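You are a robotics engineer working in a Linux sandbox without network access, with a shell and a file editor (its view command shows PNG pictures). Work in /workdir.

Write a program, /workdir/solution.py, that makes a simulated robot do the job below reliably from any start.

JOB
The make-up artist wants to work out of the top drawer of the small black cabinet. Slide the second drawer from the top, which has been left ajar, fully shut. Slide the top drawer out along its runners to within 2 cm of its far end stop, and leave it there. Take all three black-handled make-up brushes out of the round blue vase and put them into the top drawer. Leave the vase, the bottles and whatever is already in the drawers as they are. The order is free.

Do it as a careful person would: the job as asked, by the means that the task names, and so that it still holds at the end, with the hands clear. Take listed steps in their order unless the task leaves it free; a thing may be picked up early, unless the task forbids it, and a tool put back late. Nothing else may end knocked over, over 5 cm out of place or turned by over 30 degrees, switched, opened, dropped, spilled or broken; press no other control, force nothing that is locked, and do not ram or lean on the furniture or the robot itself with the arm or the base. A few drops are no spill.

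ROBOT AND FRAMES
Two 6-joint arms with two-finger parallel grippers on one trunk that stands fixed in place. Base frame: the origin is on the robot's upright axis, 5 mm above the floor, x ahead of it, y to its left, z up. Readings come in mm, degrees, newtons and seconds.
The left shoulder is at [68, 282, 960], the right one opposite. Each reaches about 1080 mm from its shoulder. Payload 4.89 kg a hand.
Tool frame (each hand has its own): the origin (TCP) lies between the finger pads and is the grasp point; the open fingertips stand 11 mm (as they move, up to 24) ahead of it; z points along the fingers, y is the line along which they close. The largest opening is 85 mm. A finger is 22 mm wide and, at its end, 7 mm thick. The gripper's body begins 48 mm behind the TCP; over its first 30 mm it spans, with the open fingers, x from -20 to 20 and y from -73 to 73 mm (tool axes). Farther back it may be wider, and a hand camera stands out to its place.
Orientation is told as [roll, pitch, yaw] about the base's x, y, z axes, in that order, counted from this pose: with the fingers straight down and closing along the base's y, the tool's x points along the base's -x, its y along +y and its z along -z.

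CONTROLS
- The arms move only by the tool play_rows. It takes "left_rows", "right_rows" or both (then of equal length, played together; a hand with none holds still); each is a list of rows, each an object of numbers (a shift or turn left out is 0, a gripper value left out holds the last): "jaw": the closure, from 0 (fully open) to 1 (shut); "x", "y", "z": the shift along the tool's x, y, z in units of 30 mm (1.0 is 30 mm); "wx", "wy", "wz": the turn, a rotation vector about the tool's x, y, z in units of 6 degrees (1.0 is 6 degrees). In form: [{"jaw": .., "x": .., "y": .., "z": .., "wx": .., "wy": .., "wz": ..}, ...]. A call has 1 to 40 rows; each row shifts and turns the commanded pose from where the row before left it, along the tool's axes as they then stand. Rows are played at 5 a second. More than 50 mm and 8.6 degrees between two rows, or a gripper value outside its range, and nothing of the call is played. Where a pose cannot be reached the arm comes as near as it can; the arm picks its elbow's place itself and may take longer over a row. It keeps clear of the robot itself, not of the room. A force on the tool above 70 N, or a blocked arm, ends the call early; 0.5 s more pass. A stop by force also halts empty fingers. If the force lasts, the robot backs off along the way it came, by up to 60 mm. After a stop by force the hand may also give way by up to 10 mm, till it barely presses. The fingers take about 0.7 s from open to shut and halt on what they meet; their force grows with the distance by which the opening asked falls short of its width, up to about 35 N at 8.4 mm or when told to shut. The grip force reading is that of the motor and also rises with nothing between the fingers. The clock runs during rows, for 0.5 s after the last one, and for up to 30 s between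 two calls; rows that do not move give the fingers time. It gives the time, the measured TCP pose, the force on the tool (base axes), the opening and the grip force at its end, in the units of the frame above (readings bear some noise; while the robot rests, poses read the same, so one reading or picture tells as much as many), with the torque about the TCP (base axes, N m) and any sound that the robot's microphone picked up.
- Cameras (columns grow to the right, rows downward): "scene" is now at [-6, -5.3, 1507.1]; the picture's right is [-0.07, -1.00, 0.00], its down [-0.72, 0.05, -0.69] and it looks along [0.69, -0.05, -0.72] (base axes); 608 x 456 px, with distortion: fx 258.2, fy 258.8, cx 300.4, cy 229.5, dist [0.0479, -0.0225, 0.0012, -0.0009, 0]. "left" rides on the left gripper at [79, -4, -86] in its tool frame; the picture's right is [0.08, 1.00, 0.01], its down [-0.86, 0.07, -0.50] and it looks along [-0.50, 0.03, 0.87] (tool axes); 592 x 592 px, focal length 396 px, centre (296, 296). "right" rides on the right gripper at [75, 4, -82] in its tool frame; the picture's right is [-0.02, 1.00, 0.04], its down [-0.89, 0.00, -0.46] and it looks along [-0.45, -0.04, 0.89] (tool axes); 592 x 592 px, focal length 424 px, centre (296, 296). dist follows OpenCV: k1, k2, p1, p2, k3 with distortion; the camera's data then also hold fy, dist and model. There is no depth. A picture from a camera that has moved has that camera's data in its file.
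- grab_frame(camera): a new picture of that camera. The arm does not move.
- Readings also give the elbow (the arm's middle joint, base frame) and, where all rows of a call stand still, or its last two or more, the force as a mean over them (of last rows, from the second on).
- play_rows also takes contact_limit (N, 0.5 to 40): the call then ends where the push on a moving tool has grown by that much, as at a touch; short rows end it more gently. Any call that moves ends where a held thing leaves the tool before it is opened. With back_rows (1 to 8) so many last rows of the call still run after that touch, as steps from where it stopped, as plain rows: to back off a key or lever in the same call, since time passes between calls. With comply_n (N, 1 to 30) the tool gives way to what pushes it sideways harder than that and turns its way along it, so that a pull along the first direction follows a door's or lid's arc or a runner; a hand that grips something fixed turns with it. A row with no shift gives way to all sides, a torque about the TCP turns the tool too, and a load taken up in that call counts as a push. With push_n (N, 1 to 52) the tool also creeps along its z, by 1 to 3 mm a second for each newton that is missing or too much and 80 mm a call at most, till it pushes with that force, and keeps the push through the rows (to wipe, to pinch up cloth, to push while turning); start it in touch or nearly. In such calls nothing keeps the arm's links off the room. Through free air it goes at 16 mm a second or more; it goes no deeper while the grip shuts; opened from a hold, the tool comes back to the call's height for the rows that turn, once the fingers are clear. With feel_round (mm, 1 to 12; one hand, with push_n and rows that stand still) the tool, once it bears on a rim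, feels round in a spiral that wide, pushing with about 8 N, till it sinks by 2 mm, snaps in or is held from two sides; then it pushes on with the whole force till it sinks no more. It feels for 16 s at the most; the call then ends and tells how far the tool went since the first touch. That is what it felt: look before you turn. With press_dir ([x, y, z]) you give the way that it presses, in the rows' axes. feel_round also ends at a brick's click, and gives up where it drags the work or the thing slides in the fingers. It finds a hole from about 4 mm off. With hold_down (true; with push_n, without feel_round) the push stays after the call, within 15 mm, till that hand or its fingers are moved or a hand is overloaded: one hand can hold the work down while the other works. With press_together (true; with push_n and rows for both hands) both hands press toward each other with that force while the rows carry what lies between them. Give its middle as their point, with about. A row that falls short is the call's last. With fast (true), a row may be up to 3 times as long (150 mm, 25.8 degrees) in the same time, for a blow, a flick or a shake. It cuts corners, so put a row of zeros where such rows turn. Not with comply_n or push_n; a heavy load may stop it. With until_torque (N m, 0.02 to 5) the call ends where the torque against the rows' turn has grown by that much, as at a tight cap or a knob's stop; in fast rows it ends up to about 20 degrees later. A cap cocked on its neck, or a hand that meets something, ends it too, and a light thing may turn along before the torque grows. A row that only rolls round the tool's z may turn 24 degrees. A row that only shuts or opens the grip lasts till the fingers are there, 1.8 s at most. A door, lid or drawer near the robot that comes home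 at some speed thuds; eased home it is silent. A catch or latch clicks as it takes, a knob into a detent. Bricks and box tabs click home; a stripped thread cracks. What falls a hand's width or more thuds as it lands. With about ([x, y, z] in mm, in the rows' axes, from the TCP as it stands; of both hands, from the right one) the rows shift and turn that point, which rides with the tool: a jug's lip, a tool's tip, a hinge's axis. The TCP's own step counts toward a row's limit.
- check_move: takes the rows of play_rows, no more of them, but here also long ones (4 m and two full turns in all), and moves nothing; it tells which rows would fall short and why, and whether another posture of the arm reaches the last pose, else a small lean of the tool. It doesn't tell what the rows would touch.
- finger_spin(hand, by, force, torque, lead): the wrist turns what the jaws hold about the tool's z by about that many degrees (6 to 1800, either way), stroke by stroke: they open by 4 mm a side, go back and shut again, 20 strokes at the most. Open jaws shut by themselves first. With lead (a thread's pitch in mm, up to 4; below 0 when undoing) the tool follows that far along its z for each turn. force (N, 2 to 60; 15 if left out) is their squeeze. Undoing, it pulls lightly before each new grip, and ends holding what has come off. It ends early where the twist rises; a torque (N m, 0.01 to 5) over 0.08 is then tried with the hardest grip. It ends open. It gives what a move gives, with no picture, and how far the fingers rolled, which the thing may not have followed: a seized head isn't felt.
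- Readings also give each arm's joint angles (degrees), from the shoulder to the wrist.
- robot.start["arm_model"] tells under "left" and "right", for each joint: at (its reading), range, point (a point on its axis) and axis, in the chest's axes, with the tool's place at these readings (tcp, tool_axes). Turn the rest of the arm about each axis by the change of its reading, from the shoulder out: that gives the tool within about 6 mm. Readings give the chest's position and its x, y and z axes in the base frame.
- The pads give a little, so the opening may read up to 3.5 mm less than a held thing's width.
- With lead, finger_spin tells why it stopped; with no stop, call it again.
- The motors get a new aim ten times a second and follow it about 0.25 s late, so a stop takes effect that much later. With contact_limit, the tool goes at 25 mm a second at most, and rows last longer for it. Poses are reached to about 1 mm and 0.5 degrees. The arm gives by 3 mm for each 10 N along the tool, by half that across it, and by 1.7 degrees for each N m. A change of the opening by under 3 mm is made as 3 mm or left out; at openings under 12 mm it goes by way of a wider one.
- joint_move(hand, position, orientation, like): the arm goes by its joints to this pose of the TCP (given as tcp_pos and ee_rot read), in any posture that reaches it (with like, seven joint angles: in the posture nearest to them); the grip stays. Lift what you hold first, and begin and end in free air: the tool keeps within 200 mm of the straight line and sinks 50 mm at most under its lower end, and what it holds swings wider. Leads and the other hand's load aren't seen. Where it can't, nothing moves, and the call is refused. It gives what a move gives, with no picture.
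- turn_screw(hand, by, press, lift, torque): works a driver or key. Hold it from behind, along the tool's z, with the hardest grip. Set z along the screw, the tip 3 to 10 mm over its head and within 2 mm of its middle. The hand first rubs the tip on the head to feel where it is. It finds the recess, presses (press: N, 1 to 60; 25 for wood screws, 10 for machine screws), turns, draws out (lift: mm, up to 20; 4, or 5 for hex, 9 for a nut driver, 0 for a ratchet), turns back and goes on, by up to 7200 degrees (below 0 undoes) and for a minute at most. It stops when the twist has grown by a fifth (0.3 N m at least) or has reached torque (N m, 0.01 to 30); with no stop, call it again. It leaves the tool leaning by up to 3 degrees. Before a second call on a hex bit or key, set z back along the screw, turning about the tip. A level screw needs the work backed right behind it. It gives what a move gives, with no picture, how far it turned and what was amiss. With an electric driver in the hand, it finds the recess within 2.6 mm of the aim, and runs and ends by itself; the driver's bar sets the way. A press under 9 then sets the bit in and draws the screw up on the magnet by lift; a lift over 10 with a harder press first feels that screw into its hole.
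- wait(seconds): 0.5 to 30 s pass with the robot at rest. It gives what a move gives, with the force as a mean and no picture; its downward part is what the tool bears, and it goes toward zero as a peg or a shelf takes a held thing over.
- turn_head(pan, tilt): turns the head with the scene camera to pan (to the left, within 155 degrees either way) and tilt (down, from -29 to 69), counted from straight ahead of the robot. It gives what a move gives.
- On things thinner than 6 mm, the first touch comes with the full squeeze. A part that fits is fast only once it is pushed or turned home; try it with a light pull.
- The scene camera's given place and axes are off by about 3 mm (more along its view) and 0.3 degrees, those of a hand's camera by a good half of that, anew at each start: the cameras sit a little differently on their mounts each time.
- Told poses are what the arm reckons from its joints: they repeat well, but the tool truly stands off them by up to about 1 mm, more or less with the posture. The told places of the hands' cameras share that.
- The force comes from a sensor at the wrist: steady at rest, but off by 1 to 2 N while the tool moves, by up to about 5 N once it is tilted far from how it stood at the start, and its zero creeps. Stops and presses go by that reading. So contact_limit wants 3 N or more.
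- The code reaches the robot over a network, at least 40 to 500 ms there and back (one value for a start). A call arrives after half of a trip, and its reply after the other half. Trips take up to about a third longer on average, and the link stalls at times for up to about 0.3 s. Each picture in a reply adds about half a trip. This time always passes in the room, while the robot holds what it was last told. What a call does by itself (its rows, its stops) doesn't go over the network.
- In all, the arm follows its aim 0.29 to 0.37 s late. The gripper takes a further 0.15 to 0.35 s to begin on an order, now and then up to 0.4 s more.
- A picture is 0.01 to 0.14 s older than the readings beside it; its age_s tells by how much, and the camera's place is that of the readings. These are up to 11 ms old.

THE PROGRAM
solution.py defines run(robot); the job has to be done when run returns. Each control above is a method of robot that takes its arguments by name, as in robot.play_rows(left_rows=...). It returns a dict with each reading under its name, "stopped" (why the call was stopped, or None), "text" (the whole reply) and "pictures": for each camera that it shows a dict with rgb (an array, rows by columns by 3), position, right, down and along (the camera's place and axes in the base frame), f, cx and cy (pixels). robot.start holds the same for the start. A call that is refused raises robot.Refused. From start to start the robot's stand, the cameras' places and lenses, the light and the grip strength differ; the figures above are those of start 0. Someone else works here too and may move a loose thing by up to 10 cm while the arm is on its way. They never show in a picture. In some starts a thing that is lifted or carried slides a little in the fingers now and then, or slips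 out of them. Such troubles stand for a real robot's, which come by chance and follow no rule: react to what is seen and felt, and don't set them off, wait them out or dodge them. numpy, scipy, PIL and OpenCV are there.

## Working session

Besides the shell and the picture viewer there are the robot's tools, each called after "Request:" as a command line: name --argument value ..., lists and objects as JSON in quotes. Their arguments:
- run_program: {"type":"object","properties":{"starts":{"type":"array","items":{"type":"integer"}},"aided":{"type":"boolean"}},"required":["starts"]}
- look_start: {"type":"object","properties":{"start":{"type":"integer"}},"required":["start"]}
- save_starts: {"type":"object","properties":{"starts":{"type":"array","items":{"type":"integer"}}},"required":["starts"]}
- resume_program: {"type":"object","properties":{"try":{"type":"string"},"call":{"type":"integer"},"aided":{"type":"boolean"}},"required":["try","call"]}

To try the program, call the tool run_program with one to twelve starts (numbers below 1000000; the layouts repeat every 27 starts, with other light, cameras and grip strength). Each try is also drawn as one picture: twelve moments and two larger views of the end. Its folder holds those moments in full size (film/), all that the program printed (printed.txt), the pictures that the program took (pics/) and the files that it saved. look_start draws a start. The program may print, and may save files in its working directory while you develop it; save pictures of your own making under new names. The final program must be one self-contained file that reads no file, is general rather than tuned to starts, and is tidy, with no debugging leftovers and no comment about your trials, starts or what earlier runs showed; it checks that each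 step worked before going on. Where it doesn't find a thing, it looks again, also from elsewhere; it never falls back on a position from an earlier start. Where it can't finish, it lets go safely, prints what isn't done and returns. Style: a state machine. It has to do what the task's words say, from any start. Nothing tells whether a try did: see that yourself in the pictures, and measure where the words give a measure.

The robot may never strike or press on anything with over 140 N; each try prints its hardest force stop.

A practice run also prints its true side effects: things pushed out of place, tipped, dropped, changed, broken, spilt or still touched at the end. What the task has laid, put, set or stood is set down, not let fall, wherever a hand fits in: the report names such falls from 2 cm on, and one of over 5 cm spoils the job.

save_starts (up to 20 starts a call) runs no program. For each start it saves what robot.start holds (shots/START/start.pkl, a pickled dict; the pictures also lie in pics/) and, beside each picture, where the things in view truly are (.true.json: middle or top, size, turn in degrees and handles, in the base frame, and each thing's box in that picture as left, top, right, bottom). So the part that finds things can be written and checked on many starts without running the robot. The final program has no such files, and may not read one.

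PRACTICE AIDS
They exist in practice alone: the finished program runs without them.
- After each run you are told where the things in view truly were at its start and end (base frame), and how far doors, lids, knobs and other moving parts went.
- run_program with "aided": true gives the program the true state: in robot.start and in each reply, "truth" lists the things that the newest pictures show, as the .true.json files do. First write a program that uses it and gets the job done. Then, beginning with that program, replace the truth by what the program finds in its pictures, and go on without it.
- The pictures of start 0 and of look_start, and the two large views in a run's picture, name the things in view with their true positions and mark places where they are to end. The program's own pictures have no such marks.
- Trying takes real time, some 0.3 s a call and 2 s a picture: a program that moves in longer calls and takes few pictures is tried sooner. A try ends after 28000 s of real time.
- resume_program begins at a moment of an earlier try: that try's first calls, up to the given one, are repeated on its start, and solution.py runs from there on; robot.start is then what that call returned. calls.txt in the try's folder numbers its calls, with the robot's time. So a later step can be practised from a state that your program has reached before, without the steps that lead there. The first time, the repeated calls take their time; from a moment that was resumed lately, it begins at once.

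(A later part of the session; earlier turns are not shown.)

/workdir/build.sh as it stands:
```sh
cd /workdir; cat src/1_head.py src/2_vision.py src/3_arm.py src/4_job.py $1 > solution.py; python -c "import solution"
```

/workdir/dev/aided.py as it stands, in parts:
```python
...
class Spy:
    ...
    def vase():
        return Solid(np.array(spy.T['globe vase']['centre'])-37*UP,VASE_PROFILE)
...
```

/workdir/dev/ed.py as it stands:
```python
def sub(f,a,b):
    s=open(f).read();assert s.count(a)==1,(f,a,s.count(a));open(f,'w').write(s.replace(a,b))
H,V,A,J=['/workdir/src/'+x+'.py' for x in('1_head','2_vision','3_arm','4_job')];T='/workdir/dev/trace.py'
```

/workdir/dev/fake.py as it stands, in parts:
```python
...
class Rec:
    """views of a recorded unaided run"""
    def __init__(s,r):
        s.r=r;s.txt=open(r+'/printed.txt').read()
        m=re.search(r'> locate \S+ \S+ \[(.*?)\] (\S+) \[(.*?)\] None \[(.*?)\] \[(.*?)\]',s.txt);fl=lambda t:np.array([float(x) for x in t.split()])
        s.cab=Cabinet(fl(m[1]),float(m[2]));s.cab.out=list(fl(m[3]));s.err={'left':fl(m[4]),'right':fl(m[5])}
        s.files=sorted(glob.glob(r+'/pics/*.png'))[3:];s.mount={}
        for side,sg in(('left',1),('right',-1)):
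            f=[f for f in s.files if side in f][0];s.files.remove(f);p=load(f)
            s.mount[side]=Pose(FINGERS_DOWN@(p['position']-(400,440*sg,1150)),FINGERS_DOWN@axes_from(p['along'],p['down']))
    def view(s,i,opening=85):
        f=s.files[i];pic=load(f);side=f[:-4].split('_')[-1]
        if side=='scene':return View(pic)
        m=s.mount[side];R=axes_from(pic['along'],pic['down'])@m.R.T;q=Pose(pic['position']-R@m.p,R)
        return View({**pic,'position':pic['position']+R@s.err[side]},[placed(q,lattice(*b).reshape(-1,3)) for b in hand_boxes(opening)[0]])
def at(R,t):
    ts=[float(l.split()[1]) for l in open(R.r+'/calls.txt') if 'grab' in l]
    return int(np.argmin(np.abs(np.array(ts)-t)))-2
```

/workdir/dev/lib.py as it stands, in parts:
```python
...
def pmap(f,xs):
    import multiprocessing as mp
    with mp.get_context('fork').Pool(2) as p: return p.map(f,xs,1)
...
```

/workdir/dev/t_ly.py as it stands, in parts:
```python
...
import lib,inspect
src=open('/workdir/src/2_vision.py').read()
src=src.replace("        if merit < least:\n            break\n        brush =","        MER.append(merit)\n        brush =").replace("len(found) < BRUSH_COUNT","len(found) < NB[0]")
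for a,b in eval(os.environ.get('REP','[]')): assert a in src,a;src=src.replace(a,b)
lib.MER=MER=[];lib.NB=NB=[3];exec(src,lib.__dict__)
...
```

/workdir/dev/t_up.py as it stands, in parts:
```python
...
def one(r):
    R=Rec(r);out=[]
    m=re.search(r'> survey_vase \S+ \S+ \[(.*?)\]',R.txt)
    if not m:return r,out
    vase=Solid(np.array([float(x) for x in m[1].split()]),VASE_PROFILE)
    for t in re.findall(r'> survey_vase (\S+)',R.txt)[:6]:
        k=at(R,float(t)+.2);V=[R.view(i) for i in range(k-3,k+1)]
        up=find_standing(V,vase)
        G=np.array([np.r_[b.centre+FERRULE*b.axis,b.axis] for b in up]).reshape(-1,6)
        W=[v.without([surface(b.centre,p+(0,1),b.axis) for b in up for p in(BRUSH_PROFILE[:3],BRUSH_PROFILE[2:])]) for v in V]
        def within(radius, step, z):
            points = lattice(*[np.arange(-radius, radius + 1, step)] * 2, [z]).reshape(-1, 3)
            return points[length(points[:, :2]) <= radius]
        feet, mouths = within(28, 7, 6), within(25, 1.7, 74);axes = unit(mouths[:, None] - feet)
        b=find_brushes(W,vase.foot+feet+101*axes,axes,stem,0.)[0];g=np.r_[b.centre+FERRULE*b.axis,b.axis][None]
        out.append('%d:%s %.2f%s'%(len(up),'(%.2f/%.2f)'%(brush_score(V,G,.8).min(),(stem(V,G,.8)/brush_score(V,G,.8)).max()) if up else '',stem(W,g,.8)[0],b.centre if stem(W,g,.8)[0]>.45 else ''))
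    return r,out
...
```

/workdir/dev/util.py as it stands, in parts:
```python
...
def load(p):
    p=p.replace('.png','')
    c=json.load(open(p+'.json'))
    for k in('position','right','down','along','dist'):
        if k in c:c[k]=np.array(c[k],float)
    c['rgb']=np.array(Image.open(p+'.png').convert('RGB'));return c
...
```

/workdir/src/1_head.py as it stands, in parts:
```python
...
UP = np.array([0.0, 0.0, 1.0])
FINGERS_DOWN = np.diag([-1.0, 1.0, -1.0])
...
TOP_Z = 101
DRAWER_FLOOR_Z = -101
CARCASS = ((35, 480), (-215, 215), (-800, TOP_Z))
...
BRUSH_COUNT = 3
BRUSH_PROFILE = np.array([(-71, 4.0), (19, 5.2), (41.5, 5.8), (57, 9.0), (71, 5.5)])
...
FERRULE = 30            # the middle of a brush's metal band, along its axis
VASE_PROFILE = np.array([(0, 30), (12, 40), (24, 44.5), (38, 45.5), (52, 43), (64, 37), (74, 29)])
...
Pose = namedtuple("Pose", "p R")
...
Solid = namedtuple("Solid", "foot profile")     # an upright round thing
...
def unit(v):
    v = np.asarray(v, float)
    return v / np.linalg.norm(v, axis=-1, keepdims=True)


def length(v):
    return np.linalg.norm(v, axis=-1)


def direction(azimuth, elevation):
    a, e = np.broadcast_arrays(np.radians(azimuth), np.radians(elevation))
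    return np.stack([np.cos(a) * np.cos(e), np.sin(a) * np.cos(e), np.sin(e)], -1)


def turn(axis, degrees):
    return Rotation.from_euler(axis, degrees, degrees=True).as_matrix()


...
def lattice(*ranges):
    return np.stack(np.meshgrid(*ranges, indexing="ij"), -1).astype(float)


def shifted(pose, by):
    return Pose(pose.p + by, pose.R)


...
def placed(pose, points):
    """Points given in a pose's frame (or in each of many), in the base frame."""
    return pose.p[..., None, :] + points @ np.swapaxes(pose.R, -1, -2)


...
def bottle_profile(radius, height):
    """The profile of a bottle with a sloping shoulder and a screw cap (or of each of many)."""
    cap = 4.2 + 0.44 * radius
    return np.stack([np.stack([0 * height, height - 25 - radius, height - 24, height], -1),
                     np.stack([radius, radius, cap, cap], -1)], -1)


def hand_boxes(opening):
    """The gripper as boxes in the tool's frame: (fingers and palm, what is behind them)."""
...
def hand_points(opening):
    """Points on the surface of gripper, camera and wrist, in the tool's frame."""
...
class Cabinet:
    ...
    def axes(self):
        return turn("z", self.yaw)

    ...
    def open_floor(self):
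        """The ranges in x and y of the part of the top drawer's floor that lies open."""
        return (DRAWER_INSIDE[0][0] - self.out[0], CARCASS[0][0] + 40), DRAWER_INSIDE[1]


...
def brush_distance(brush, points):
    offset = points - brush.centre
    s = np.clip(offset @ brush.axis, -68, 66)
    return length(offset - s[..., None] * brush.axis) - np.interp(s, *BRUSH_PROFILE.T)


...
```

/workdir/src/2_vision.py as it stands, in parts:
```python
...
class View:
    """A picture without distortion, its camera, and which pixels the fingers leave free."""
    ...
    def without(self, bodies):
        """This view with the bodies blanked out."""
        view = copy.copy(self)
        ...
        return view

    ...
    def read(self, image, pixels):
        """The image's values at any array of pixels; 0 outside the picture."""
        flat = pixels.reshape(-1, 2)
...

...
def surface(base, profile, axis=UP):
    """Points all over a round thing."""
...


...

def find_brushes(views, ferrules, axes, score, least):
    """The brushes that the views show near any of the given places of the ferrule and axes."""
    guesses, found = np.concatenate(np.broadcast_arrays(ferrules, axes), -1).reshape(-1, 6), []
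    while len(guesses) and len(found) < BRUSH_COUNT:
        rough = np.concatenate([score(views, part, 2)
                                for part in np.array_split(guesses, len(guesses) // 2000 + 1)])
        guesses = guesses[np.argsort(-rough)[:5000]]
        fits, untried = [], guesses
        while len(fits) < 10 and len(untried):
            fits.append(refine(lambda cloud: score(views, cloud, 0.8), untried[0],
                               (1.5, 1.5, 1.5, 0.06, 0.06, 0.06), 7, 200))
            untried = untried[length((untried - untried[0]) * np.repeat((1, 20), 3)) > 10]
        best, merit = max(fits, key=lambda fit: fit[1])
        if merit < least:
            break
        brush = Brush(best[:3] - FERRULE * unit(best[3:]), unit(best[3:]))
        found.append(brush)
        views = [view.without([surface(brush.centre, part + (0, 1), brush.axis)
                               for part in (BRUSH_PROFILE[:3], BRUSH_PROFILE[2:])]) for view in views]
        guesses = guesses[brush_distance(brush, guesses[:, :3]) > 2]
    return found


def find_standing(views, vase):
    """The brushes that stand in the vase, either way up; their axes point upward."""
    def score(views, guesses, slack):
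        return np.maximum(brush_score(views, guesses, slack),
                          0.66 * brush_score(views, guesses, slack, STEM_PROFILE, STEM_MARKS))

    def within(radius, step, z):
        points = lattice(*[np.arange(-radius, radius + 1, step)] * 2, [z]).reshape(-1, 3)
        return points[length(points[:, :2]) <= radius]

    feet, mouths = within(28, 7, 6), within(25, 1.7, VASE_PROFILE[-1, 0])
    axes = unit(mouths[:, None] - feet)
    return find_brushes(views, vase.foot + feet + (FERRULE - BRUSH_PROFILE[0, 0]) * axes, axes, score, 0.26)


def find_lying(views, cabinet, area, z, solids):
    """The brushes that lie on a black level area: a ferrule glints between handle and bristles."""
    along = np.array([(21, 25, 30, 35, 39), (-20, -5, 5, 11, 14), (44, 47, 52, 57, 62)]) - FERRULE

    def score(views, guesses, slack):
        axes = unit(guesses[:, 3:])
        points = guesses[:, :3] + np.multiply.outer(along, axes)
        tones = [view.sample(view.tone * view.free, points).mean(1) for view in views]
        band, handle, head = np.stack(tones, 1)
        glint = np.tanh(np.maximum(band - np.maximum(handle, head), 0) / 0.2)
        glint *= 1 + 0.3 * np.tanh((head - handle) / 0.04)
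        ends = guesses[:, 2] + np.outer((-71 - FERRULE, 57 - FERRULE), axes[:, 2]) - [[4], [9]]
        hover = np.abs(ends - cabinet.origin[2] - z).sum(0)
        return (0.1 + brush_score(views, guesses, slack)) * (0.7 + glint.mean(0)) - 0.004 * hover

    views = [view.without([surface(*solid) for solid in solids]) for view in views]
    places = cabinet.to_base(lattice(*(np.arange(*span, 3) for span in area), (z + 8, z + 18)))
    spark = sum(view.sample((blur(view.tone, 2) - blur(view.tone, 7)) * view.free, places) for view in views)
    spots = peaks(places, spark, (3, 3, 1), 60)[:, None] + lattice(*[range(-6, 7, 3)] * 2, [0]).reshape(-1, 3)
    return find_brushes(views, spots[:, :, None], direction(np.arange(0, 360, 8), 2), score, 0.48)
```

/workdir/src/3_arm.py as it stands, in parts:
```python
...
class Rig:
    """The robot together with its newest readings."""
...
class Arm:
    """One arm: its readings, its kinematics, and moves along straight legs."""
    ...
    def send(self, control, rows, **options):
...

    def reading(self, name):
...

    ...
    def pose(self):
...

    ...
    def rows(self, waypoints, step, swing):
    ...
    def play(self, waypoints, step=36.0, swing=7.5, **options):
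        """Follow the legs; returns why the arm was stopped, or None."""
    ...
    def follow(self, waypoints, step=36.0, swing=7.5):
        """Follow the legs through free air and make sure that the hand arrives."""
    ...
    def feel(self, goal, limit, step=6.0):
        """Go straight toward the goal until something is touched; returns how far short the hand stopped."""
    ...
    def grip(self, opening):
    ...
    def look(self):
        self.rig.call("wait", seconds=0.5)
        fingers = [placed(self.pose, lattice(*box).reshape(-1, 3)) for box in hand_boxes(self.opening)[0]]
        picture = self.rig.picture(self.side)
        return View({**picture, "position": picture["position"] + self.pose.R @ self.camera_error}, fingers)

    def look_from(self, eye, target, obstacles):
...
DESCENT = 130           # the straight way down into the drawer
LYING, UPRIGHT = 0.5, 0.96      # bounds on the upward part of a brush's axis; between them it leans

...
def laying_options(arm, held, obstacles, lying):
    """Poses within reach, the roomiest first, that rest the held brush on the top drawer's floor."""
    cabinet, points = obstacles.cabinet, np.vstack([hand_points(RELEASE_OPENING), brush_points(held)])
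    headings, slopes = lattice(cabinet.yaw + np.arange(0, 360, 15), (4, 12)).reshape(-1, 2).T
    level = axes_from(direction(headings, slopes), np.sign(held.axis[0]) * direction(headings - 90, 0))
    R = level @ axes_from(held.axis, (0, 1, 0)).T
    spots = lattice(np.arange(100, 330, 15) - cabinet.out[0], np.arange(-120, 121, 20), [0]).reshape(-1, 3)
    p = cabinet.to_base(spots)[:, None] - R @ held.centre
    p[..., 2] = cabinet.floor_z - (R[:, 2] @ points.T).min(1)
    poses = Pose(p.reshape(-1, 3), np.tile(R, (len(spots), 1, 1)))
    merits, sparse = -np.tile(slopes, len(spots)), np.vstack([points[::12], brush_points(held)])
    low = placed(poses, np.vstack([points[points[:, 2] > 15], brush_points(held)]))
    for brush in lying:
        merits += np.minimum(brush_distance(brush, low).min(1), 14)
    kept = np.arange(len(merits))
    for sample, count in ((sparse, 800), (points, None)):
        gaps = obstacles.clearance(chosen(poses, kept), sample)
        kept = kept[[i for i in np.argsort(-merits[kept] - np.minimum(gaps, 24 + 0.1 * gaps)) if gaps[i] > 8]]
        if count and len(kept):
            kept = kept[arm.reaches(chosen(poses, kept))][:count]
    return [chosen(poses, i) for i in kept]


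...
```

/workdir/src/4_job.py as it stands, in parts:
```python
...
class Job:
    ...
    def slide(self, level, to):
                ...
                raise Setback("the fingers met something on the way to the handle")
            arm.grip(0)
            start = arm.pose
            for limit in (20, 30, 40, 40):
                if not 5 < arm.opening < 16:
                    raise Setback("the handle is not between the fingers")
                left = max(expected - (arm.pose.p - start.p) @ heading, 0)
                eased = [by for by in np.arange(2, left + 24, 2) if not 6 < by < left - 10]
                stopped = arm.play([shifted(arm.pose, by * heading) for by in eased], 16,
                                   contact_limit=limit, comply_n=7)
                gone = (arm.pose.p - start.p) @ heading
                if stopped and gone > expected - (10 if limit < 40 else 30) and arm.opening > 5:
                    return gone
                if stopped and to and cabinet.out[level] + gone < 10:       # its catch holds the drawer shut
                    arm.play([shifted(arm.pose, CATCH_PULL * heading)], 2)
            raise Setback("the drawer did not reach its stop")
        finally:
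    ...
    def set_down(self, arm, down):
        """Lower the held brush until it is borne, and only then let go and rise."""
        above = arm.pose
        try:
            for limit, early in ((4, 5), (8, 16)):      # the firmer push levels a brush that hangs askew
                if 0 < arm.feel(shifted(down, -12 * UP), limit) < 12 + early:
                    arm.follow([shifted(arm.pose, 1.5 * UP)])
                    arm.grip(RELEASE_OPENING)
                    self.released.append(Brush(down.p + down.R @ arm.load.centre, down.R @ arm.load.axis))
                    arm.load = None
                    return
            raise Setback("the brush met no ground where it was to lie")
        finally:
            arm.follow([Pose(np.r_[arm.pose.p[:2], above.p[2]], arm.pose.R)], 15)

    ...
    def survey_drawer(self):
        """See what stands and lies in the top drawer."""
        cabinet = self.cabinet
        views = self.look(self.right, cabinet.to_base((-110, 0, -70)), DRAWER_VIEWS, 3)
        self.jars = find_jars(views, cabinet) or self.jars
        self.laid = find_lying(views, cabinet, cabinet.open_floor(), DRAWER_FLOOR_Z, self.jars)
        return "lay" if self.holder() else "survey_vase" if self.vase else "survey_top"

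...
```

View /workdir/dev/m.png

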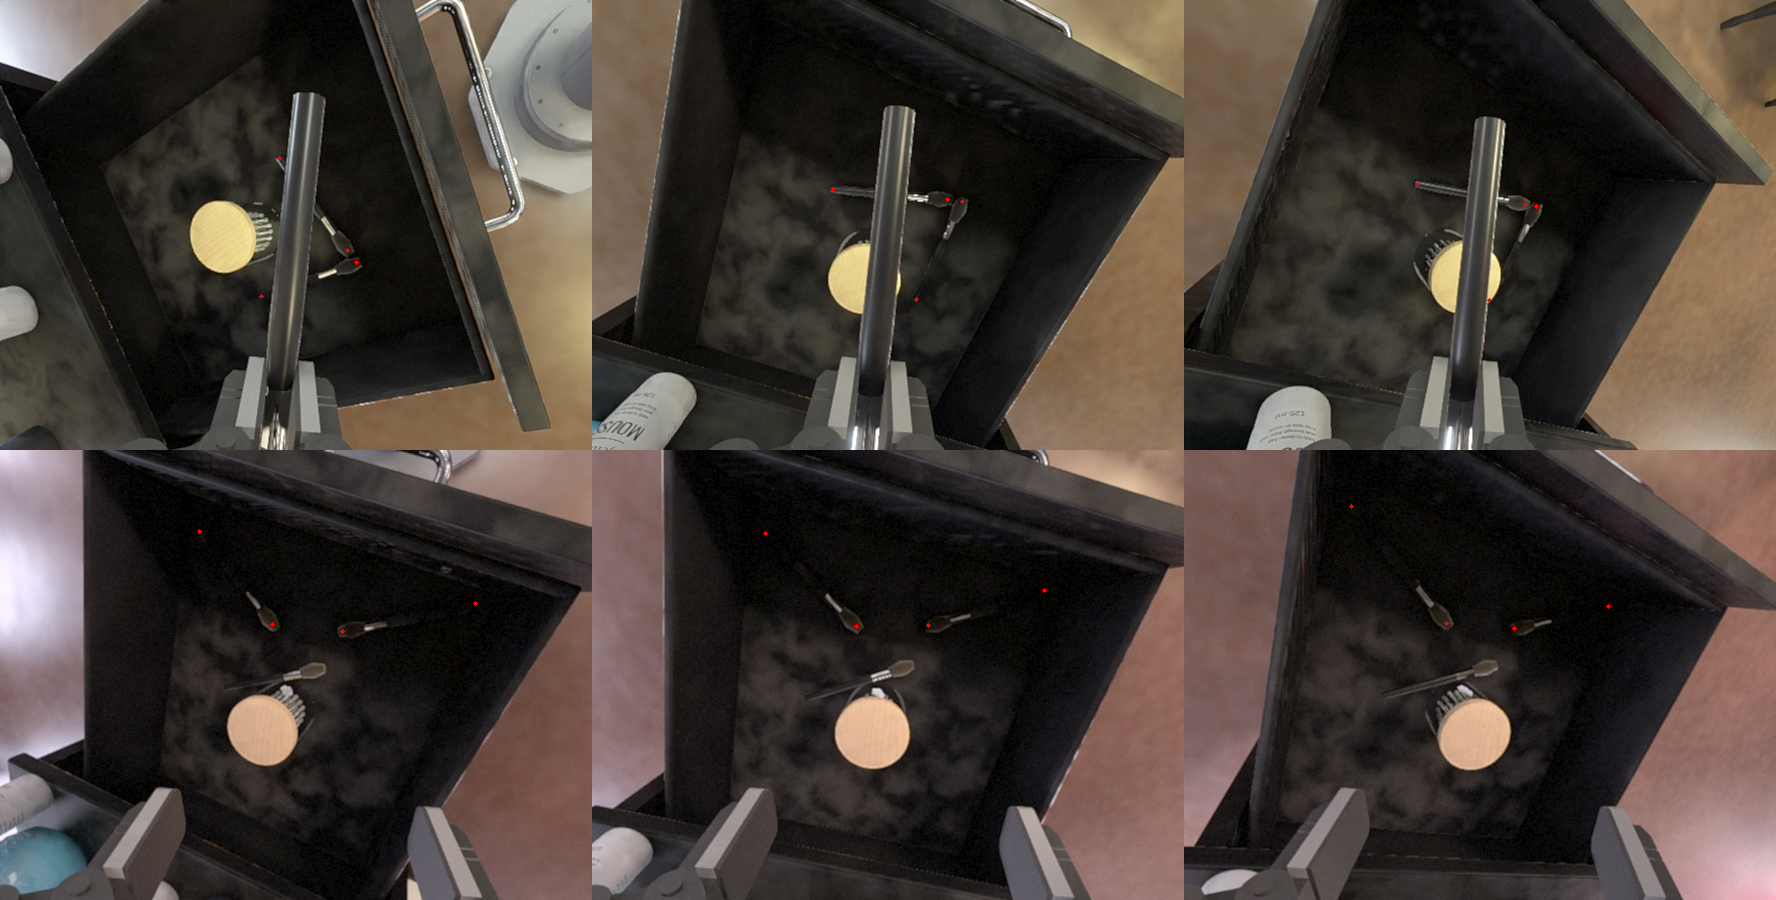

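```bash
cd /workdir; cat src/1_head.py src/2_vision.py src/3_arm.py - > solution.py <<'E'
def run(robot):
    np.set_printoptions(precision=1,suppress=True,linewidth=200)
    print(list(robot.start.keys()))
    rig=Rig(robot);arm=Arm(rig,'left')
    heading=-turn('z',0.1)[:,0];start=arm.pose;print(start.p,arm.reading('ee_rot'),arm.joints, arm.limits.T)
    for by in (250,270,290,300,310,325):
        print(by,arm.send('check_move',arm.rows([shifted(start,by*heading)],30,8))['text'][:300])
    for limit in (20,30):
        left=max(300-(arm.pose.p-start.p)@heading,0)
        eased=[by for by in np.arange(2,left+24,2) if not 6<by<left-10]
        arm.play([shifted(arm.pose,by*heading) for by in eased],16,contact_limit=limit,comply_n=7)
        print(rig.readings['text'][:900])
    print(arm.send('check_move',arm.rows([shifted(arm.pose,30*heading)],5,8))['text'][:500])
E
awk '$2>376 && $2<402' runs/025_start146/calls.txt | tr '\n' ';'
```

```text
209 376.8 s play_rows;210 379.5 s play_rows;211 380.9 s wait;212 382.0 s check_move;213 389.4 s play_rows;214 396.3 s play_rows;215 397.5 s play_rows;216 400.6 s play_rows;217 401.1 s check_move;
```

Request:
resume_program --try "025_start147" --call 50 --aided true

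```text
start 147: the program ran to its end; ended at 90 s after 9 calls; force stops 0; side effects: cabinet drawer4 is still touched; picture: runs/026_start147/film.png
truly, at the start (base frame, mm): black cabinet second drawer middle [691.0, 147.0, 533.0], slid to 138.1 (shut 0.0, open 300.0); black cabinet top drawer middle [829.0, 147.0, 723.0], slid to 0.0 (shut 0.0, open 300.0); make-up brush middle [744.0, 8.0, 948.0], turned -179.0 degrees; make-up brush middle [777.0, 28.0, 948.0], turned 49.0 degrees; make-up brush middle [778.0, -10.0, 948.0], turned -59.0 degrees; smoothing lotion bottle middle [777.0, 272.0, 975.0], turned 40.0 degrees; mousse bottle middle [718.0, -48.0, 935.0], turned -28.0 degrees; scalp tonic bottle middle [748.0, 128.0, 949.0], turned -14.0 degrees; globe vase middle [766.0, 8.0, 909.0], turned 1.0 degrees; volume lotion bottle middle [854.0, -13.0, 986.0], turned -10.0 degrees
truly, at the end (base frame, mm): black cabinet second drawer middle [829.0, 147.0, 533.0], slid to 0.0 (shut 0.0, open 300.0); black cabinet top drawer middle [529.0, 147.0, 723.0], slid to 300.0 (shut 0.0, open 300.0); make-up brush middle [744.0, 8.0, 948.0], turned -179.0 degrees; inside of the black cabinet top drawer top [597.0, 147.0, 670.0], turned 0.0 degrees; make-up brush middle [777.0, 28.0, 948.0], turned 49.0 degrees; make-up brush middle [778.0, -10.0, 948.0], turned -59.0 degrees; cotton bud pot middle [596.0, 147.0, 718.0], turned 0.0 degrees; scalp tonic bottle middle [748.0, 128.0, 949.0], turned -14.0 degrees
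truly, parts that move: black cabinet second drawer slides from 0 (shut) to 300 (open) mm: 138.1 at the start, 0 to 138.6 on the way, 0 at the end; black cabinet top drawer slides from 0 (shut) to 300 (open) mm: 0 at the start, 0 to 300 on the way, 300 at the end; black cabinet third drawer slides from 0 (shut) to 300 (open) mm: 0 at the start, 0 to 0 on the way, 0 at the end
ng', 'left_gripper_force', 'left_joint angles', 'left_elbow', 'right_tcp_pos', 'right_ee_rot', 'right_force', 'right_mean force', 'right_wrist_torque', 'right_opening', 'right_gripper_force', 'right_joint angles', 'right_elbow', "left joints allow a turn about the tool's z of", 'chest position', 'chest axes', 'head pan, tilt', 'truth', 'pictures', 'arm_model']
[629.8 149.5 781.1] [ 45.   -0.1 -90.4] [ 17.8  44.3 122.  210.1 102.1 -77.4] [[-170.  -95.    2.  -66. -170. -175.]
 [ 170.  112.  164.  273.  170.  175.]]
250 every row is in reach
270 every row is in reach
290 every row is in reach
300 every row is in reach
310 every row is in reach
325 every row is in reach
time_s: 87.3
left_tcp_pos: [331.5, 149.1, 782.2]
left_ee_rot: [37.4, 1.0, -89.6]
left_force: [-1.8, 0.6, 4.0]
left_wrist_torque: [0.07, -0.18, -0.27]
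left_opening: 9.7
left_gripper_force: 97.7
left_joint angles: [39.3, 33.9, 0.0, 153.9, 217.8, 113.5, -57.0]
left_elbow: [239.1, 263.9, 1313.0]
right_tcp_pos: [400.2, -440.0, 1149.0]
right_ee_rot: [0.0, 0.0, 0.3]
right_force: [0.5, 0.2, 0.0]
right_wrist_torque: [-0.07, 0.11, -0.04]
right_opening: 85.3
right_gripper_force: 0.1
right_joint angles: [-26.6, -24.5, 0.0, 108.0, 83.5, 90.0, -26.8]
right_elbow: [-95.0, -334.9, 1347.2]
left joints allow a turn about the tool's z of: [110.0, -230.0]
chest position: [-0.1, -0.1, 960.1]
chest axes: [[1.0, 0.0, 0.0], [0.0, 1.0, 0.0], [0.0, 0.0, 1.0]]
head pan, tilt: [7.0, 50.1]
stopped in row 29 (left hand): the force on the tool changed by as much as was asked; the commanded pose now lies on the row's l
time_s: 89.2
left_tcp_pos: [331.4, 149.1, 782.2]
left_ee_rot: [38.3, 1.1, -89.5]
left_force: [-1.7, 0.3, 3.6]
left_wrist_torque: [0.14, -0.17, -0.23]
left_opening: 9.7
left_gripper_force: 97.4
left_joint angles: [39.9, 34.8, 0.0, 153.8, 219.1, 114.4, -56.8]
left_elbow: [242.1, 259.1, 1308.9]
right_tcp_pos: [400.2, -440.0, 1149.0]
right_ee_rot: [0.0, 0.0, 0.3]
right_force: [0.2, 0.1, 0.3]
right_wrist_torque: [-0.03, 0.07, -0.04]
right_opening: 85.3
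right_gripper_force: 0.0
right_joint angles: [-26.6, -24.5, 0.0, 108.0, 83.5, 90.0, -26.8]
right_elbow: [-95.0, -334.9, 1347.2]
left joints allow a turn about the tool's z of: [110.0, -230.0]
chest position: [-0.2, -0.1, 960.1]
chest axes: [[1.0, 0.0001, 0.0], [-0.0001, 1.0, 0.0], [0.0, 0.0, 1.0]]
head pan, tilt: [7.0, 50.1]
stopped in row 6 (left hand): the force on the tool changed by as much as was asked; the commanded pose now lies on the r
every row is in reach
```

```bash
cd /workdir; cat > solution.py <<'E'
def run(robot):
    print('\n'.join(l for l in robot.start['text'].split('\n') if not l.startswith(('right','chest','head','truth'))) [:1500])
E
```

```text
(no output)
```

Request:
resume_program --try "025_start147" --call 51

```text
start 147: the program ran to its end; ended at 83 s after 0 calls; force stops 0; side effects: cabinet drawer4 is still touched; picture: runs/027_start147/film.png
truly, at the start (base frame, mm): black cabinet second drawer middle [691.0, 147.0, 533.0], slid to 138.1 (shut 0.0, open 300.0); black cabinet top drawer middle [829.0, 147.0, 723.0], slid to 0.0 (shut 0.0, open 300.0); make-up brush middle [744.0, 8.0, 948.0], turned -179.0 degrees; make-up brush middle [777.0, 28.0, 948.0], turned 49.0 degrees; make-up brush middle [778.0, -10.0, 948.0], turned -59.0 degrees; smoothing lotion bottle middle [777.0, 272.0, 975.0], turned 40.0 degrees; mousse bottle middle [718.0, -48.0, 935.0], turned -28.0 degrees; scalp tonic bottle middle [748.0, 128.0, 949.0], turned -14.0 degrees; globe vase middle [766.0, 8.0, 909.0], turned 1.0 degrees; volume lotion bottle middle [854.0, -13.0, 986.0], turned -10.0 degrees
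truly, at the end (base frame, mm): black cabinet second drawer middle [829.0, 147.0, 533.0], slid to 0.0 (shut 0.0, open 300.0); black cabinet top drawer middle [576.0, 147.0, 723.0], slid to 253.2 (shut 0.0, open 300.0); make-up brush middle [744.0, 8.0, 948.0], turned -179.0 degrees; inside of the black cabinet top drawer top [643.0, 147.0, 670.0], turned 0.0 degrees; make-up brush middle [777.0, 28.0, 948.0], turned 49.0 degrees; make-up brush middle [778.0, -10.0, 948.0], turned -59.0 degrees; cotton bud pot middle [643.0, 147.0, 718.0], turned 0.0 degrees; scalp tonic bottle middle [748.0, 128.0, 949.0], turned -14.0 degrees; mousse bottle middle [718.0, -48.0, 935.0], turned -28.0 degrees; globe vase middle [766.0, 8.0, 909.0], turned 1.0 degrees
truly, parts that move: black cabinet second drawer slides from 0 (shut) to 300 (open) mm: 138.1 at the start, 0 to 138.1 on the way, 0 at the end; black cabinet top drawer slides from 0 (shut) to 300 (open) mm: 0 at the start, 0 to 253.2 on the way, 253.2 at the end
time_s: 82.8
left_tcp_pos: [376.2, 150.8, 780.2]
left_ee_rot: [49.7, -3.8, -95.0]
left_force: [0.2, 7.8, -1.7]
left_wrist_torque: [0.13, -0.12, 0.39]
left_opening: 9.7
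left_gripper_force: 97.9
left_joint angles: [32.3, 52.3, 0.0, 152.1, 251.6, 108.2, -69.0]
left_elbow: [340.0, 234.0, 1220.1]
left hand out of reach, approached as far as the arm can: row 19 (row 19: the arm would meet the robot's body; short by 8.0 mm and 0.0 degrees)
left joints allow a turn about the tool's z of: [100.0, 0.0]
```

```bash
cd /workdir; cat src/1_head.py src/2_vision.py src/3_arm.py - > solution.py <<'E'
def run(robot):
    np.set_printoptions(precision=1,suppress=True,linewidth=200)
    rig=Rig(robot);arm=Arm(rig,'left')
    heading=-turn('z',0.1)[:,0];start=Pose(np.array([629.8,149.5,781.1]),turn('xyz',[45,-.1,-90.4])@FINGERS_DOWN)
    for limit in (30,):
        left=max(300-(arm.pose.p-start.p)@heading,0)
        eased=[by for by in np.arange(2,left+24,2) if not 6<by<left-10]
        arm.play([Pose(arm.pose.p+by*heading,start.R) for by in eased],16,contact_limit=limit,comply_n=7)
        print('\n'.join(l for l in rig.readings['text'].split('\n') if not l.startswith(('right','chest','head','truth'))) [:1500])
E
```

```text
(no output)
```

Request:
resume_program --try "025_start147" --call 51

```text
start 147: the program ran to its end; ended at 88 s after 1 calls; force stops 0; side effects: cabinet drawer4 is still touched; picture: runs/028_start147/film.png
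truly, at the start (base frame, mm): black cabinet second drawer middle [691.0, 147.0, 533.0], slid to 138.1 (shut 0.0, open 300.0); black cabinet top drawer middle [829.0, 147.0, 723.0], slid to 0.0 (shut 0.0, open 300.0); make-up brush middle [744.0, 8.0, 948.0], turned -179.0 degrees; make-up brush middle [777.0, 28.0, 948.0], turned 49.0 degrees; make-up brush middle [778.0, -10.0, 948.0], turned -59.0 degrees; smoothing lotion bottle middle [777.0, 272.0, 975.0], turned 40.0 degrees; mousse bottle middle [718.0, -48.0, 935.0], turned -28.0 degrees; scalp tonic bottle middle [748.0, 128.0, 949.0], turned -14.0 degrees; globe vase middle [766.0, 8.0, 909.0], turned 1.0 degrees; volume lotion bottle middle [854.0, -13.0, 986.0], turned -10.0 degrees
truly, at the end (base frame, mm): black cabinet second drawer middle [829.0, 147.0, 533.0], slid to 0.0 (shut 0.0, open 300.0); black cabinet top drawer middle [529.0, 147.0, 723.0], slid to 300.0 (shut 0.0, open 300.0); make-up brush middle [744.0, 8.0, 948.0], turned -179.0 degrees; inside of the black cabinet top drawer top [597.0, 147.0, 670.0], turned 0.0 degrees; make-up brush middle [777.0, 28.0, 948.0], turned 49.0 degrees; make-up brush middle [778.0, -10.0, 948.0], turned -59.0 degrees; scalp tonic bottle middle [748.0, 128.0, 949.0], turned -14.0 degrees
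truly, parts that move: black cabinet second drawer slides from 0 (shut) to 300 (open) mm: 138.1 at the start, 0 to 138.1 on the way, 0 at the end; black cabinet top drawer slides from 0 (shut) to 300 (open) mm: 0 at the start, 0 to 300 on the way, 300 at the end
time_s: 87.7
left_tcp_pos: [329.9, 150.3, 781.3]
left_ee_rot: [45.6, -2.2, -92.7]
left_force: [-2.8, 0.4, 1.8]
left_wrist_torque: [0.14, -0.34, -0.25]
left_opening: 9.7
left_gripper_force: 98.2
left_joint angles: [39.7, 47.4, 0.0, 155.3, 242.7, 114.1, -60.9]
left_elbow: [296.0, 214.9, 1247.9]
left joints allow a turn about the tool's z of: [110.0, -230.0]
stopped in row 16 (left hand): the force on the tool changed by as much as was asked; the commanded pose now lies on the row's line, as far along as the tool got
```

```bash
cd /workdir/dev && python - <<'E'
from ed import *
sub(J,"arm.play([shifted(arm.pose, by * heading) for by in eased], 16,","arm.play([Pose(arm.pose.p + by * heading, start.R) for by in eased], 16,")
sub(J,"if 0 < arm.feel(shifted(down, -12 * UP), limit) < 12 + early:","if 0 < arm.feel(shifted(down, -OVERRUN * UP), limit) < OVERRUN + early:")
sub(A,"LYING, UPRIGHT =","OVERRUN = 24            # how far under its expected height the ground is still felt for\nLYING, UPRIGHT =")
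sub(A,"merits += np.minimum(brush_distance(brush, low).min(1), 14)","merits += np.interp(brush_distance(brush, low).min(1), (4, 10, 18), (-30, -6, 0))")
sub(A,"""        fingers = [placed(self.pose, lattice(*box).reshape(-1, 3)) for box in hand_boxes(self.opening)[0]]
        picture = self.rig.picture(self.side)
        return View({**picture, "position": picture["position"] + self.pose.R @ self.camera_error}, fingers)
""","""        in_front = [lattice(*box).reshape(-1, 3) for box in hand_boxes(self.opening)[0]]
        if self.load:
            in_front.append(surface(self.load.centre, BRUSH_PROFILE[:3], self.load.axis))
        picture = self.rig.picture(self.side)
        return View({**picture, "position": picture["position"] + self.pose.R @ self.camera_error},
                    [placed(self.pose, points) for points in in_front])
""")
E
cd ..; cat src/1_head.py src/2_vision.py src/3_arm.py - > solution.py <<'E'
def run(robot):
    np.set_printoptions(precision=1,suppress=True,linewidth=200)
    rig=Rig(robot);arm=Arm(rig,'right')
    def show():
        r = robot.grab_frame(camera="right")
        print(arm.pose.p,placed(arm.pose,hand_points(arm.opening))[:,2].min(),arm.reading('force'),[(t['centre'],t['tilt'],t['foot_top_z']) for t in r["truth"] if 'brush' in t['name']])
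    show();down=shifted(arm.pose,-130*UP)
    print(arm.feel(shifted(down,5*UP),4));show()
    print(arm.feel(shifted(down,-24*UP),4));show()
    arm.follow([shifted(arm.pose,1.5*UP)]);arm.grip(30);show()
    arm.follow([shifted(arm.pose,100*UP)],15)
E
```

```text
(no output)
```

Request:
resume_program --try "025_start146" --call 213 --aided true

```text
start 146: the program ran to its end; ended at 406 s after 9 calls; force stops 0; side effects: none; picture: runs/029_start146/film.png
truly, at the start (base frame, mm): black cabinet second drawer middle [692.0, 24.0, 529.0], slid to 132.6 (shut 0.0, open 300.0); black cabinet top drawer middle [825.0, 15.0, 718.0], slid to 0.0 (shut 0.0, open 300.0); make-up brush middle [733.0, -131.0, 944.0], turned 165.0 degrees; make-up brush middle [770.0, -121.0, 944.0], turned 45.0 degrees; make-up brush middle [760.0, -158.0, 944.0], turned -75.0 degrees; smoothing lotion bottle middle [823.0, 148.0, 976.0], turned 64.0 degrees; scalp tonic bottle middle [749.0, 18.0, 944.0], turned -53.0 degrees; mousse bottle middle [683.0, -94.0, 929.0], turned -75.0 degrees; volume lotion bottle middle [838.0, -147.0, 986.0], turned -14.0 degrees; globe vase middle [754.0, -136.0, 905.0], turned -15.0 degrees; texture lotion bottle middle [828.0, -46.0, 979.0], turned 0.0 degrees
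truly, at the end (base frame, mm): black cabinet second drawer middle [825.0, 15.0, 529.0], slid to 0.0 (shut 0.0, open 300.0); black cabinet top drawer middle [526.0, 36.0, 718.0], slid to 299.0 (shut 0.0, open 300.0); make-up brush middle [558.0, 115.0, 672.0], turned -94.0 degrees; inside of the black cabinet top drawer top [594.0, 31.0, 665.0], turned -4.0 degrees; make-up brush middle [508.0, -40.0, 673.0], turned -129.0 degrees; make-up brush middle [509.0, 37.0, 673.0], turned -92.0 degrees; cotton bud pot middle [594.0, 31.0, 710.0], turned -4.0 degrees; mousse bottle middle [683.0, -94.0, 929.0], turned -75.0 degrees; scalp tonic bottle middle [749.0, 18.0, 944.0], turned -53.0 degrees; globe vase middle [754.0, -136.0, 905.0], turned -15.0 degrees; texture lotion bottle middle [828.0, -46.0, 979.0], turned 0.0 degrees; volume lotion bottle middle [838.0, -147.0, 986.0], turned -14.0 degrees; smoothing lotion bottle middle [823.0, 148.0, 976.0], turned 64.0 degrees
truly, parts that move: black cabinet second drawer slides from 0 (shut) to 300 (open) mm: 132.6 at the start, -0 to 133.7 on the way, 0 at the end; black cabinet top drawer slides from 0 (shut) to 300 (open) mm: 0 at the start, 0 to 300 on the way, 299 at the end; black cabinet third drawer slides from 0 (shut) to 300 (open) mm: 0 at the start, 0 to 0 on the way, 0 at the end
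[482.  -28.9 833.9] 809.3798376892747 [-0.2  0.9 -0.4] [([557.0, 115.0, 672.0], 88, [660.0, 685.0]), ([505.0, -44.0, 812.0], 79, [787.0, 837.0]), ([509.0, 37.0, 673.0], 88, [661.0, 684.0])]
0
[482.3 -28.5 709.8] 685.3015838986361 [-0.6  1.1 -0.7] [([557.0, 115.0, 672.0], 88, [660.0, 685.0]), ([505.0, -43.0, 688.0], 79, [663.0, 713.0]), ([509.0, 37.0, 673.0], 88, [661.0, 684.0])]
10.60094335424921
[481.9 -29.  690.5] 665.9847831489725 [-0.8 -0.2 -0.3] [([558.0, 115.0, 672.0], 88, [660.0, 685.0]), ([505.0, -44.0, 674.0], 87, [659.0, 689.0]), ([509.0, 37.0, 673.0], 88, [661.0, 684.0])]
[482.1 -28.8 691.7] 668.0185414392622 [-0.5  0.2 -0.8] [([558.0, 115.0, 672.0], 88, [660.0, 685.0]), ([508.0, -40.0, 673.0], 88, [658.0, 687.0]), ([509.0, 37.0, 673.0], 88, [661.0, 684.0])]
```

```bash
cd /workdir && sh build.sh dev/trace.py; cd dev && python - <<'E'
from ed import *
sub(V,'''def find_brushes(views, ferrules, axes, score, least):
    """The brushes that the views show near any of the given places of the ferrule and axes."""
''','''def find_brushes(views, ferrules, axes, score, least, blanked):
    """The brushes that the views show near any of the given places of the ferrule and axes.

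    Of each one found, the given parts of its profile are blanked out before the next is sought.
    """
''')
sub(V,"""        views = [view.without([surface(brush.centre, part + (0, 1), brush.axis)
                               for part in (BRUSH_PROFILE[:3], BRUSH_PROFILE[2:])]) for view in views]
""","""        bodies = [surface(brush.centre, part + (0, 1), brush.axis) for part in blanked]
        views = [view.without(bodies) for view in views]
""")
sub(V,"""    return find_brushes(views, vase.foot + feet + (FERRULE - BRUSH_PROFILE[0, 0]) * axes, axes, score, 0.26)
""","""    ferrules = vase.foot + feet + (FERRULE - BRUSH_PROFILE[0, 0]) * axes
    return find_brushes(views, ferrules, axes, score, 0.26, (BRUSH_PROFILE[:3], BRUSH_PROFILE[2:]))
""")
sub(V,"""    return find_brushes(views, spots[:, :, None], direction(np.arange(0, 360, 8), 2), score, 0.48)
""","""    neck = np.array([(5, 5.0), BRUSH_PROFILE[2]])       # another brush may lie across the rest of the handle
    return find_brushes(views, spots[:, :, None], direction(np.arange(0, 360, 8), 2), score, 0.48,
                        (neck, BRUSH_PROFILE[2:]))
""")
E
export MORE="$(ls -d /workdir/runs/021_* /workdir/runs/025_* | grep -v start146)"; ALL=1 python t_ly.py | tail -14;  REP='[("[surface(*solid) for solid in solids]","[surface(foot, profile - (0, 6)) for foot, profile in solids]")]' ALL=1 python t_ly.py | tail -14
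```

```text
21_start120 0.94/0.39 0.93/0.39
21_start121 0.74/0.35 0.74/0.32
25_start135 0.67/0.22 0.65/0.34
25_start136 0.95/0.26 0.82/0.26 0.81/0.33 0.83/0.26
25_start137 1.01/0.43 0.81/0.38
25_start138 0.77/0.49 0.71/0.42
25_start139 0.76/0.25 0.75/0.27
25_start140 0.69/0.28 0.47/0.33 0.62/0.35
25_start141 0.87/0.34 0.68/0.34
25_start142 1.14/0.46 0.76/0.38
25_start144 0.85/0.40 0.86/0.40
25_start147 0.85/0.39 0.86/0.41
25_start161 0.82/0.36 0.76/0.33
true [0.47, 0.57, 0.61, 0.62, 0.65, 0.67] false [0.46, 0.47, 0.47, 0.47, 0.49, 0.53] means [0.83, 0.36]
21_start120 0.94/0.38 0.93/0.39
21_start121 0.74/0.32 0.74/0.30
25_start135 0.67/0.22 0.65/0.33
25_start136 0.95/0.27 0.82/0.26 0.81/0.33 0.83/0.26
25_start137 1.01/0.43 0.81/0.38
25_start138 0.79/0.33 0.71/0.42
25_start139 0.76/0.25 0.75/0.30
25_start140 0.69/0.28 0.69/0.33 0.71/0.37
25_start141 0.87/0.34 0.67/0.34
25_start142 1.14/0.46 0.76/0.38
25_start144 0.85/0.40 0.86/0.40
25_start147 0.85/0.39 0.86/0.41
25_start161 0.79/0.31 0.76/0.29
true [0.57, 0.6, 0.65, 0.67, 0.67, 0.67] false [0.46, 0.46, 0.46, 0.47, 0.47, 0.53] means [0.83, 0.35]
```

```bash
cd /workdir/dev && python - <<'E'
from ed import *
sub(V,'''def find_brushes(views, ferrules, axes, score, least, blanked):
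    """The brushes that the views show near any of the given places of the ferrule and axes.

    Of each one found, the given parts of its profile are blanked out before the next is sought.
    """
    guesses, found = np.concatenate(np.broadcast_arrays(ferrules, axes), -1).reshape(-1, 6), []
''','''def find_brushes(views, ferrules, axes, score, least):
    """The brushes that the views show near any of the given places of the ferrule and axes.

    Each one found is blanked out; fits that run across it keep the score that they had before.
    """
    guesses, fits, found = np.concatenate(np.broadcast_arrays(ferrules, axes), -1).reshape(-1, 6), [], []
''')
sub(V,"""        bodies = [surface(brush.centre, part + (0, 1), brush.axis) for part in blanked]
        views = [view.without(bodies) for view in views]
""","""        views = [view.without([surface(brush.centre, part + (0, 1), brush.axis)
                               for part in (BRUSH_PROFILE[:3], BRUSH_PROFILE[2:])]) for view in views]
        fits = [(fit, merit) for fit, merit in fits if merit > least + 0.1
                and length(fit[:3] - best[:3]) > 20 and abs(unit(fit[3:]) @ brush.axis) < 0.98]
""")
sub(V,"""        fits, untried = [], guesses
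""","""        untried = guesses
""")
sub(V,"score, 0.26, (BRUSH_PROFILE[:3], BRUSH_PROFILE[2:]))","score, 0.26)")
sub(V,"""    neck = np.array([(5, 5.0), BRUSH_PROFILE[2]])       # another brush may lie across the rest of the handle
    return find_brushes(views, spots[:, :, None], direction(np.arange(0, 360, 8), 2), score, 0.48,
                        (neck, BRUSH_PROFILE[2:]))
""","""    return find_brushes(views, spots[:, :, None], direction(np.arange(0, 360, 8), 2), score, 0.48)
""")
sub(V,"[surface(*solid) for solid in solids]","[surface(foot, profile - (0, 6)) for foot, profile in solids]")
E
export MORE="$(ls -d /workdir/runs/021_* /workdir/runs/025_* | grep -v start146)"; ALL=1 python t_ly.py | tail -13
cat > t_st.py <<'E'
from fake import *
import lib
src=open('/workdir/src/2_vision.py').read()
src=src.replace("        if merit < least:\n            break\n        brush =","        MER.append(merit)\n        brush =").replace("len(found) < BRUSH_COUNT","len(found) < NB[0]")
lib.MER=MER=[];lib.NB=NB=[3];exec(src,lib.__dict__)
import fake;fake.View=lib.View
def one(r):
    R=Rec(r);out=[];n=3;vase=None;top=[]
    for l in R.txt.split('\n'):
        if l.startswith('> pick'):n-=1
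        if l.startswith('> survey_vase'):
            if vase is None:
                a=[np.array([float(x) for x in t.split()]) for t in re.findall(r'\[(.*?)\]',l.split('pres')[0])]
                vase=Solid(a[0],VASE_PROFILE);bot=[Solid(np.r_[b[:2],a[0][2]],bottle_profile(np.interp(b[2],(150,240),(20,25)),b[2])) for b in a[1:]]
            if n in (2,0):
                k=at(R,float(l.split()[2])+.2);V=[R.view(i) for i in range(k-3,k+1)]
                MER.clear();NB[0]=n+1;lib.find_standing(V,vase);out.append((min(MER[:n]+[1]),MER[n]))
                if n==0:
                    MER.clear();NB[0]=1;lib.find_lying(V,R.cab,CARCASS[:2],TOP_Z,[vase]+bot);top.append(MER[0])
        if l.startswith('> search'):
            k=at(R,float(l.split()[2])+.2);V=[R.view(i) for i in range(k-3,k+1)]
            MER.clear();NB[0]=1;lib.find_lying(V,R.cab,CARCASS[:2],TOP_Z,[vase]+bot);top.append(MER[0]);print('search',r,MER)
    return r,out,top
res=pmap(one,sorted(glob.glob('/workdir/runs/02[15]_*')));A=np.array([x for r,o,t in res for x in o])
print('true',np.sort(A[:,0])[:6].round(2).tolist(),'false',np.sort(A[:,1])[-6:].round(2).tolist(),'top false',np.sort([x for r,o,t in res for x in t])[-6:].round(2))
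E
python t_st.py
```

```text
21_start121 0.74/0.32 0.74/0.30
25_start135 0.67/0.22 0.65/0.23
25_start136 0.95/0.27 0.82/0.26 0.81/0.24 0.83/0.26
25_start137 1.01/0.31 0.81/0.30
25_start138 0.79/0.33 0.71/0.34
25_start139 0.76/0.32 0.75/0.34
25_start140 0.69/0.32 0.69/0.33 0.71/0.29
25_start141 0.87/0.24 0.67/0.25
25_start142 1.14/0.32 0.76/0.35
25_start144 0.85/0.32 0.86/0.30
25_start147 0.85/0.30 0.86/0.33
25_start161 0.79/0.29 0.76/0.36
true [0.57, 0.6, 0.65, 0.67, 0.67, 0.67] false [0.38, 0.38, 0.39, 0.42, 0.43, 0.44] means [0.83, 0.3]
search /workdir/runs/021_start108 [np.float64(0.3034489262515563)]
search /workdir/runs/025_start136 [np.float64(0.3147339496751565)]
search /workdir/runs/025_start136 [np.float64(0.29040541600843517)]
search /workdir/runs/025_start136 [np.float64(0.38639541353154894)]
search /workdir/runs/025_start140 [np.float64(0.413918487692099)]
true [0.37, 0.4, 0.4, 0.41, 0.41, 0.41] false [0.18, 0.18, 0.19, 0.19, 0.19, 0.2] top false [0.4 0.4 0.5 0.5 0.5 0.5]
```

```bash
cd /workdir/dev && sed -i 's/\[-6:\].round(2))$/[-8:].round(2).tolist())/' t_st.py && sed -i "s/^lib.MER=/for a,b in eval(os.environ.get('REP','[]')): assert a in src,a;src=src.replace(a,b)\nlib.MER=/" t_st.py && sed 's/if n in (2,0)/if n==0/' t_st.py > t_top.py && python t_top.py | tail -1; REP='[("profile - (0, 6)","profile")]' python t_top.py
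```

```text
true [1.0, 1.0, 1.0, 1.0, 1.0, 1.0] false [0.17, 0.17, 0.17, 0.18, 0.19, 0.2] top false [0.42, 0.43, 0.43, 0.44, 0.45, 0.46, 0.48, 0.5]
search /workdir/runs/021_start108 [np.float64(0.27359379783561555)]
search /workdir/runs/025_start136 [np.float64(0.2612219870380827)]
search /workdir/runs/025_start136 [np.float64(0.2564480504164885)]
search /workdir/runs/025_start136 [np.float64(0.24322160979249838)]
true [1.0, 1.0, 1.0, 1.0, 1.0, 1.0] false [0.17, 0.17, 0.17, 0.18, 0.19, 0.2] top false [0.35, 0.35, 0.36, 0.38, 0.39, 0.4, 0.4, 0.45]
```

```bash
cd /workdir/dev && python - <<'E'
from ed import *
sub(V,"[surface(foot, profile - (0, 6)) for foot, profile in solids]","[surface(*solid) for solid in solids]")
sub(V,"score, 0.48)","score, 0.5)")
sub(J,"""        self.laid = find_lying(views, cabinet, cabinet.open_floor(), DRAWER_FLOOR_Z, self.jars)
""","""        cores = [Solid(foot, profile - (0, 6)) for foot, profile in self.jars]      # a brush may touch a jar
        self.laid = find_lying(views, cabinet, cabinet.open_floor(), DRAWER_FLOOR_Z, cores)
""")
E
cd ..; sh build.sh dev/trace.py; awk 'length>110{print FILENAME":"FNR": "$0}' src/*.py; cat dev/t_syn.py; cd dev; time python t_syn.py 0 30 | tail -32 | cut -c1-200
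```

```text
from t_plan import *
def syn(k):
    g=np.random.default_rng(k);u=g.uniform
    c=Cabinet((u(615,720),u(0,220),u(755,778)),u(-8,8));o=[]
    c.out=[0,u(90,150),0]
    for lv,to in((1,0),(0,300)):
        try:
            a,_,gr=plan_slide(arms()[::-1],c,lv,to,Obstacles(c,boxes=[(*CARCASS[:2],(TOP_Z,TOP_Z+HEADROOM))]),0);o.append(a.side[0]+ht(gr.R)[-2:])
        except Setback: o.append('NOSLIDE')
        c.out[lv]=to
    vase=Solid(c.to_base((u(120,138),u(-158,-138),TOP_Z)),VASE_PROFILE)
    spec=[(u(130,230),u(70,82),19,u(118,136)),(u(75,125),u(105,130),21,u(145,160)),(u(-20,5),u(84,95),25,u(220,250)),(u(30,60),u(110,140),25,u(220,250))]
    bot=[Solid(vase.foot+d*direction(a+c.yaw,0),bottle_profile(np.float64(r),np.float64(h))) for a,d,r,h in spec]
    bot.append(Solid(c.to_base((u(90,170),u(50,150),TOP_Z)),bottle_profile(np.float64(24),np.float64(215))))
    ph=u(0,120) if k%2 else u(40,80)
    W=[Brush(vase.foot+22*direction(ph+a,0)+75*UP,direction(ph+a,81)) for a in(0,120,240)]
    while W:
        p,s=attempt(c,vase,bot,W);o.append(s+(p and '@%.0f'%((p.grasp.p+PINCH_Z*p.grasp.R[:,2]-p.brush.centre)@p.brush.axis) or ''))
        if not p:break
        W=[b for b in W if b is not p.brush]
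    return k,c.origin.round(),round(c.yaw),'mousse',round(spec[0][0]),'ph',round(ph),*o
if __name__=='__main__':
    for x in pmap(syn,range(int(sys.argv[1]),int(sys.argv[2]))):
        if any('NO' in s or ('@' in s and int(s[1:].split('@')[0])<6) for s in x[7:]) or x[0]<8:print(*x)
0 [682.  59. 756.] -8 mousse 203 ph 45 l45 l45 r14@27 r3@22 r15@27
1 [669. 209. 758.] 7 mousse 171 ph 34 l45 l45 r15@27 r15@27 r15@27
2 [642.  66. 774.] -7 mousse 136 ph 60 l45 l45 r14@27 r15@27 r15@27
3 [624.  52. 773.] 1 mousse 146 ph 117 l45 l45 r15@27 r15@27 r15@27
4 [714. 112. 777.] -7 mousse 147 ph 78 l45 l45 r15@27 r15@27 r15@27
5 [700. 178. 767.] -3 mousse 135 ph 33 l45 l45 r15@27 r15@27 r15@27
6 [672.  76. 763.] -2 mousse 163 ph 45 l45 l45 r15@27 r15@27 r15@27
7 [681. 197. 773.] -4 mousse 212 ph 19 l45 r45 r15@27 r15@27 r14@27
9 [706.  63. 769.] 4 mousse 222 ph 94 l45 l45 r14@27 r5@22 r13@27
10 [715.  46. 774.] -6 mousse 214 ph 74 l45 l45 r14@27 r5@27 r15@27
14 [702.  79. 771.] 6 mousse 202 ph 76 l45 l45 r14@27 r2@22 r15@27
real	1m42.981s
user	3m22.093s
sys	0m0.861s
```

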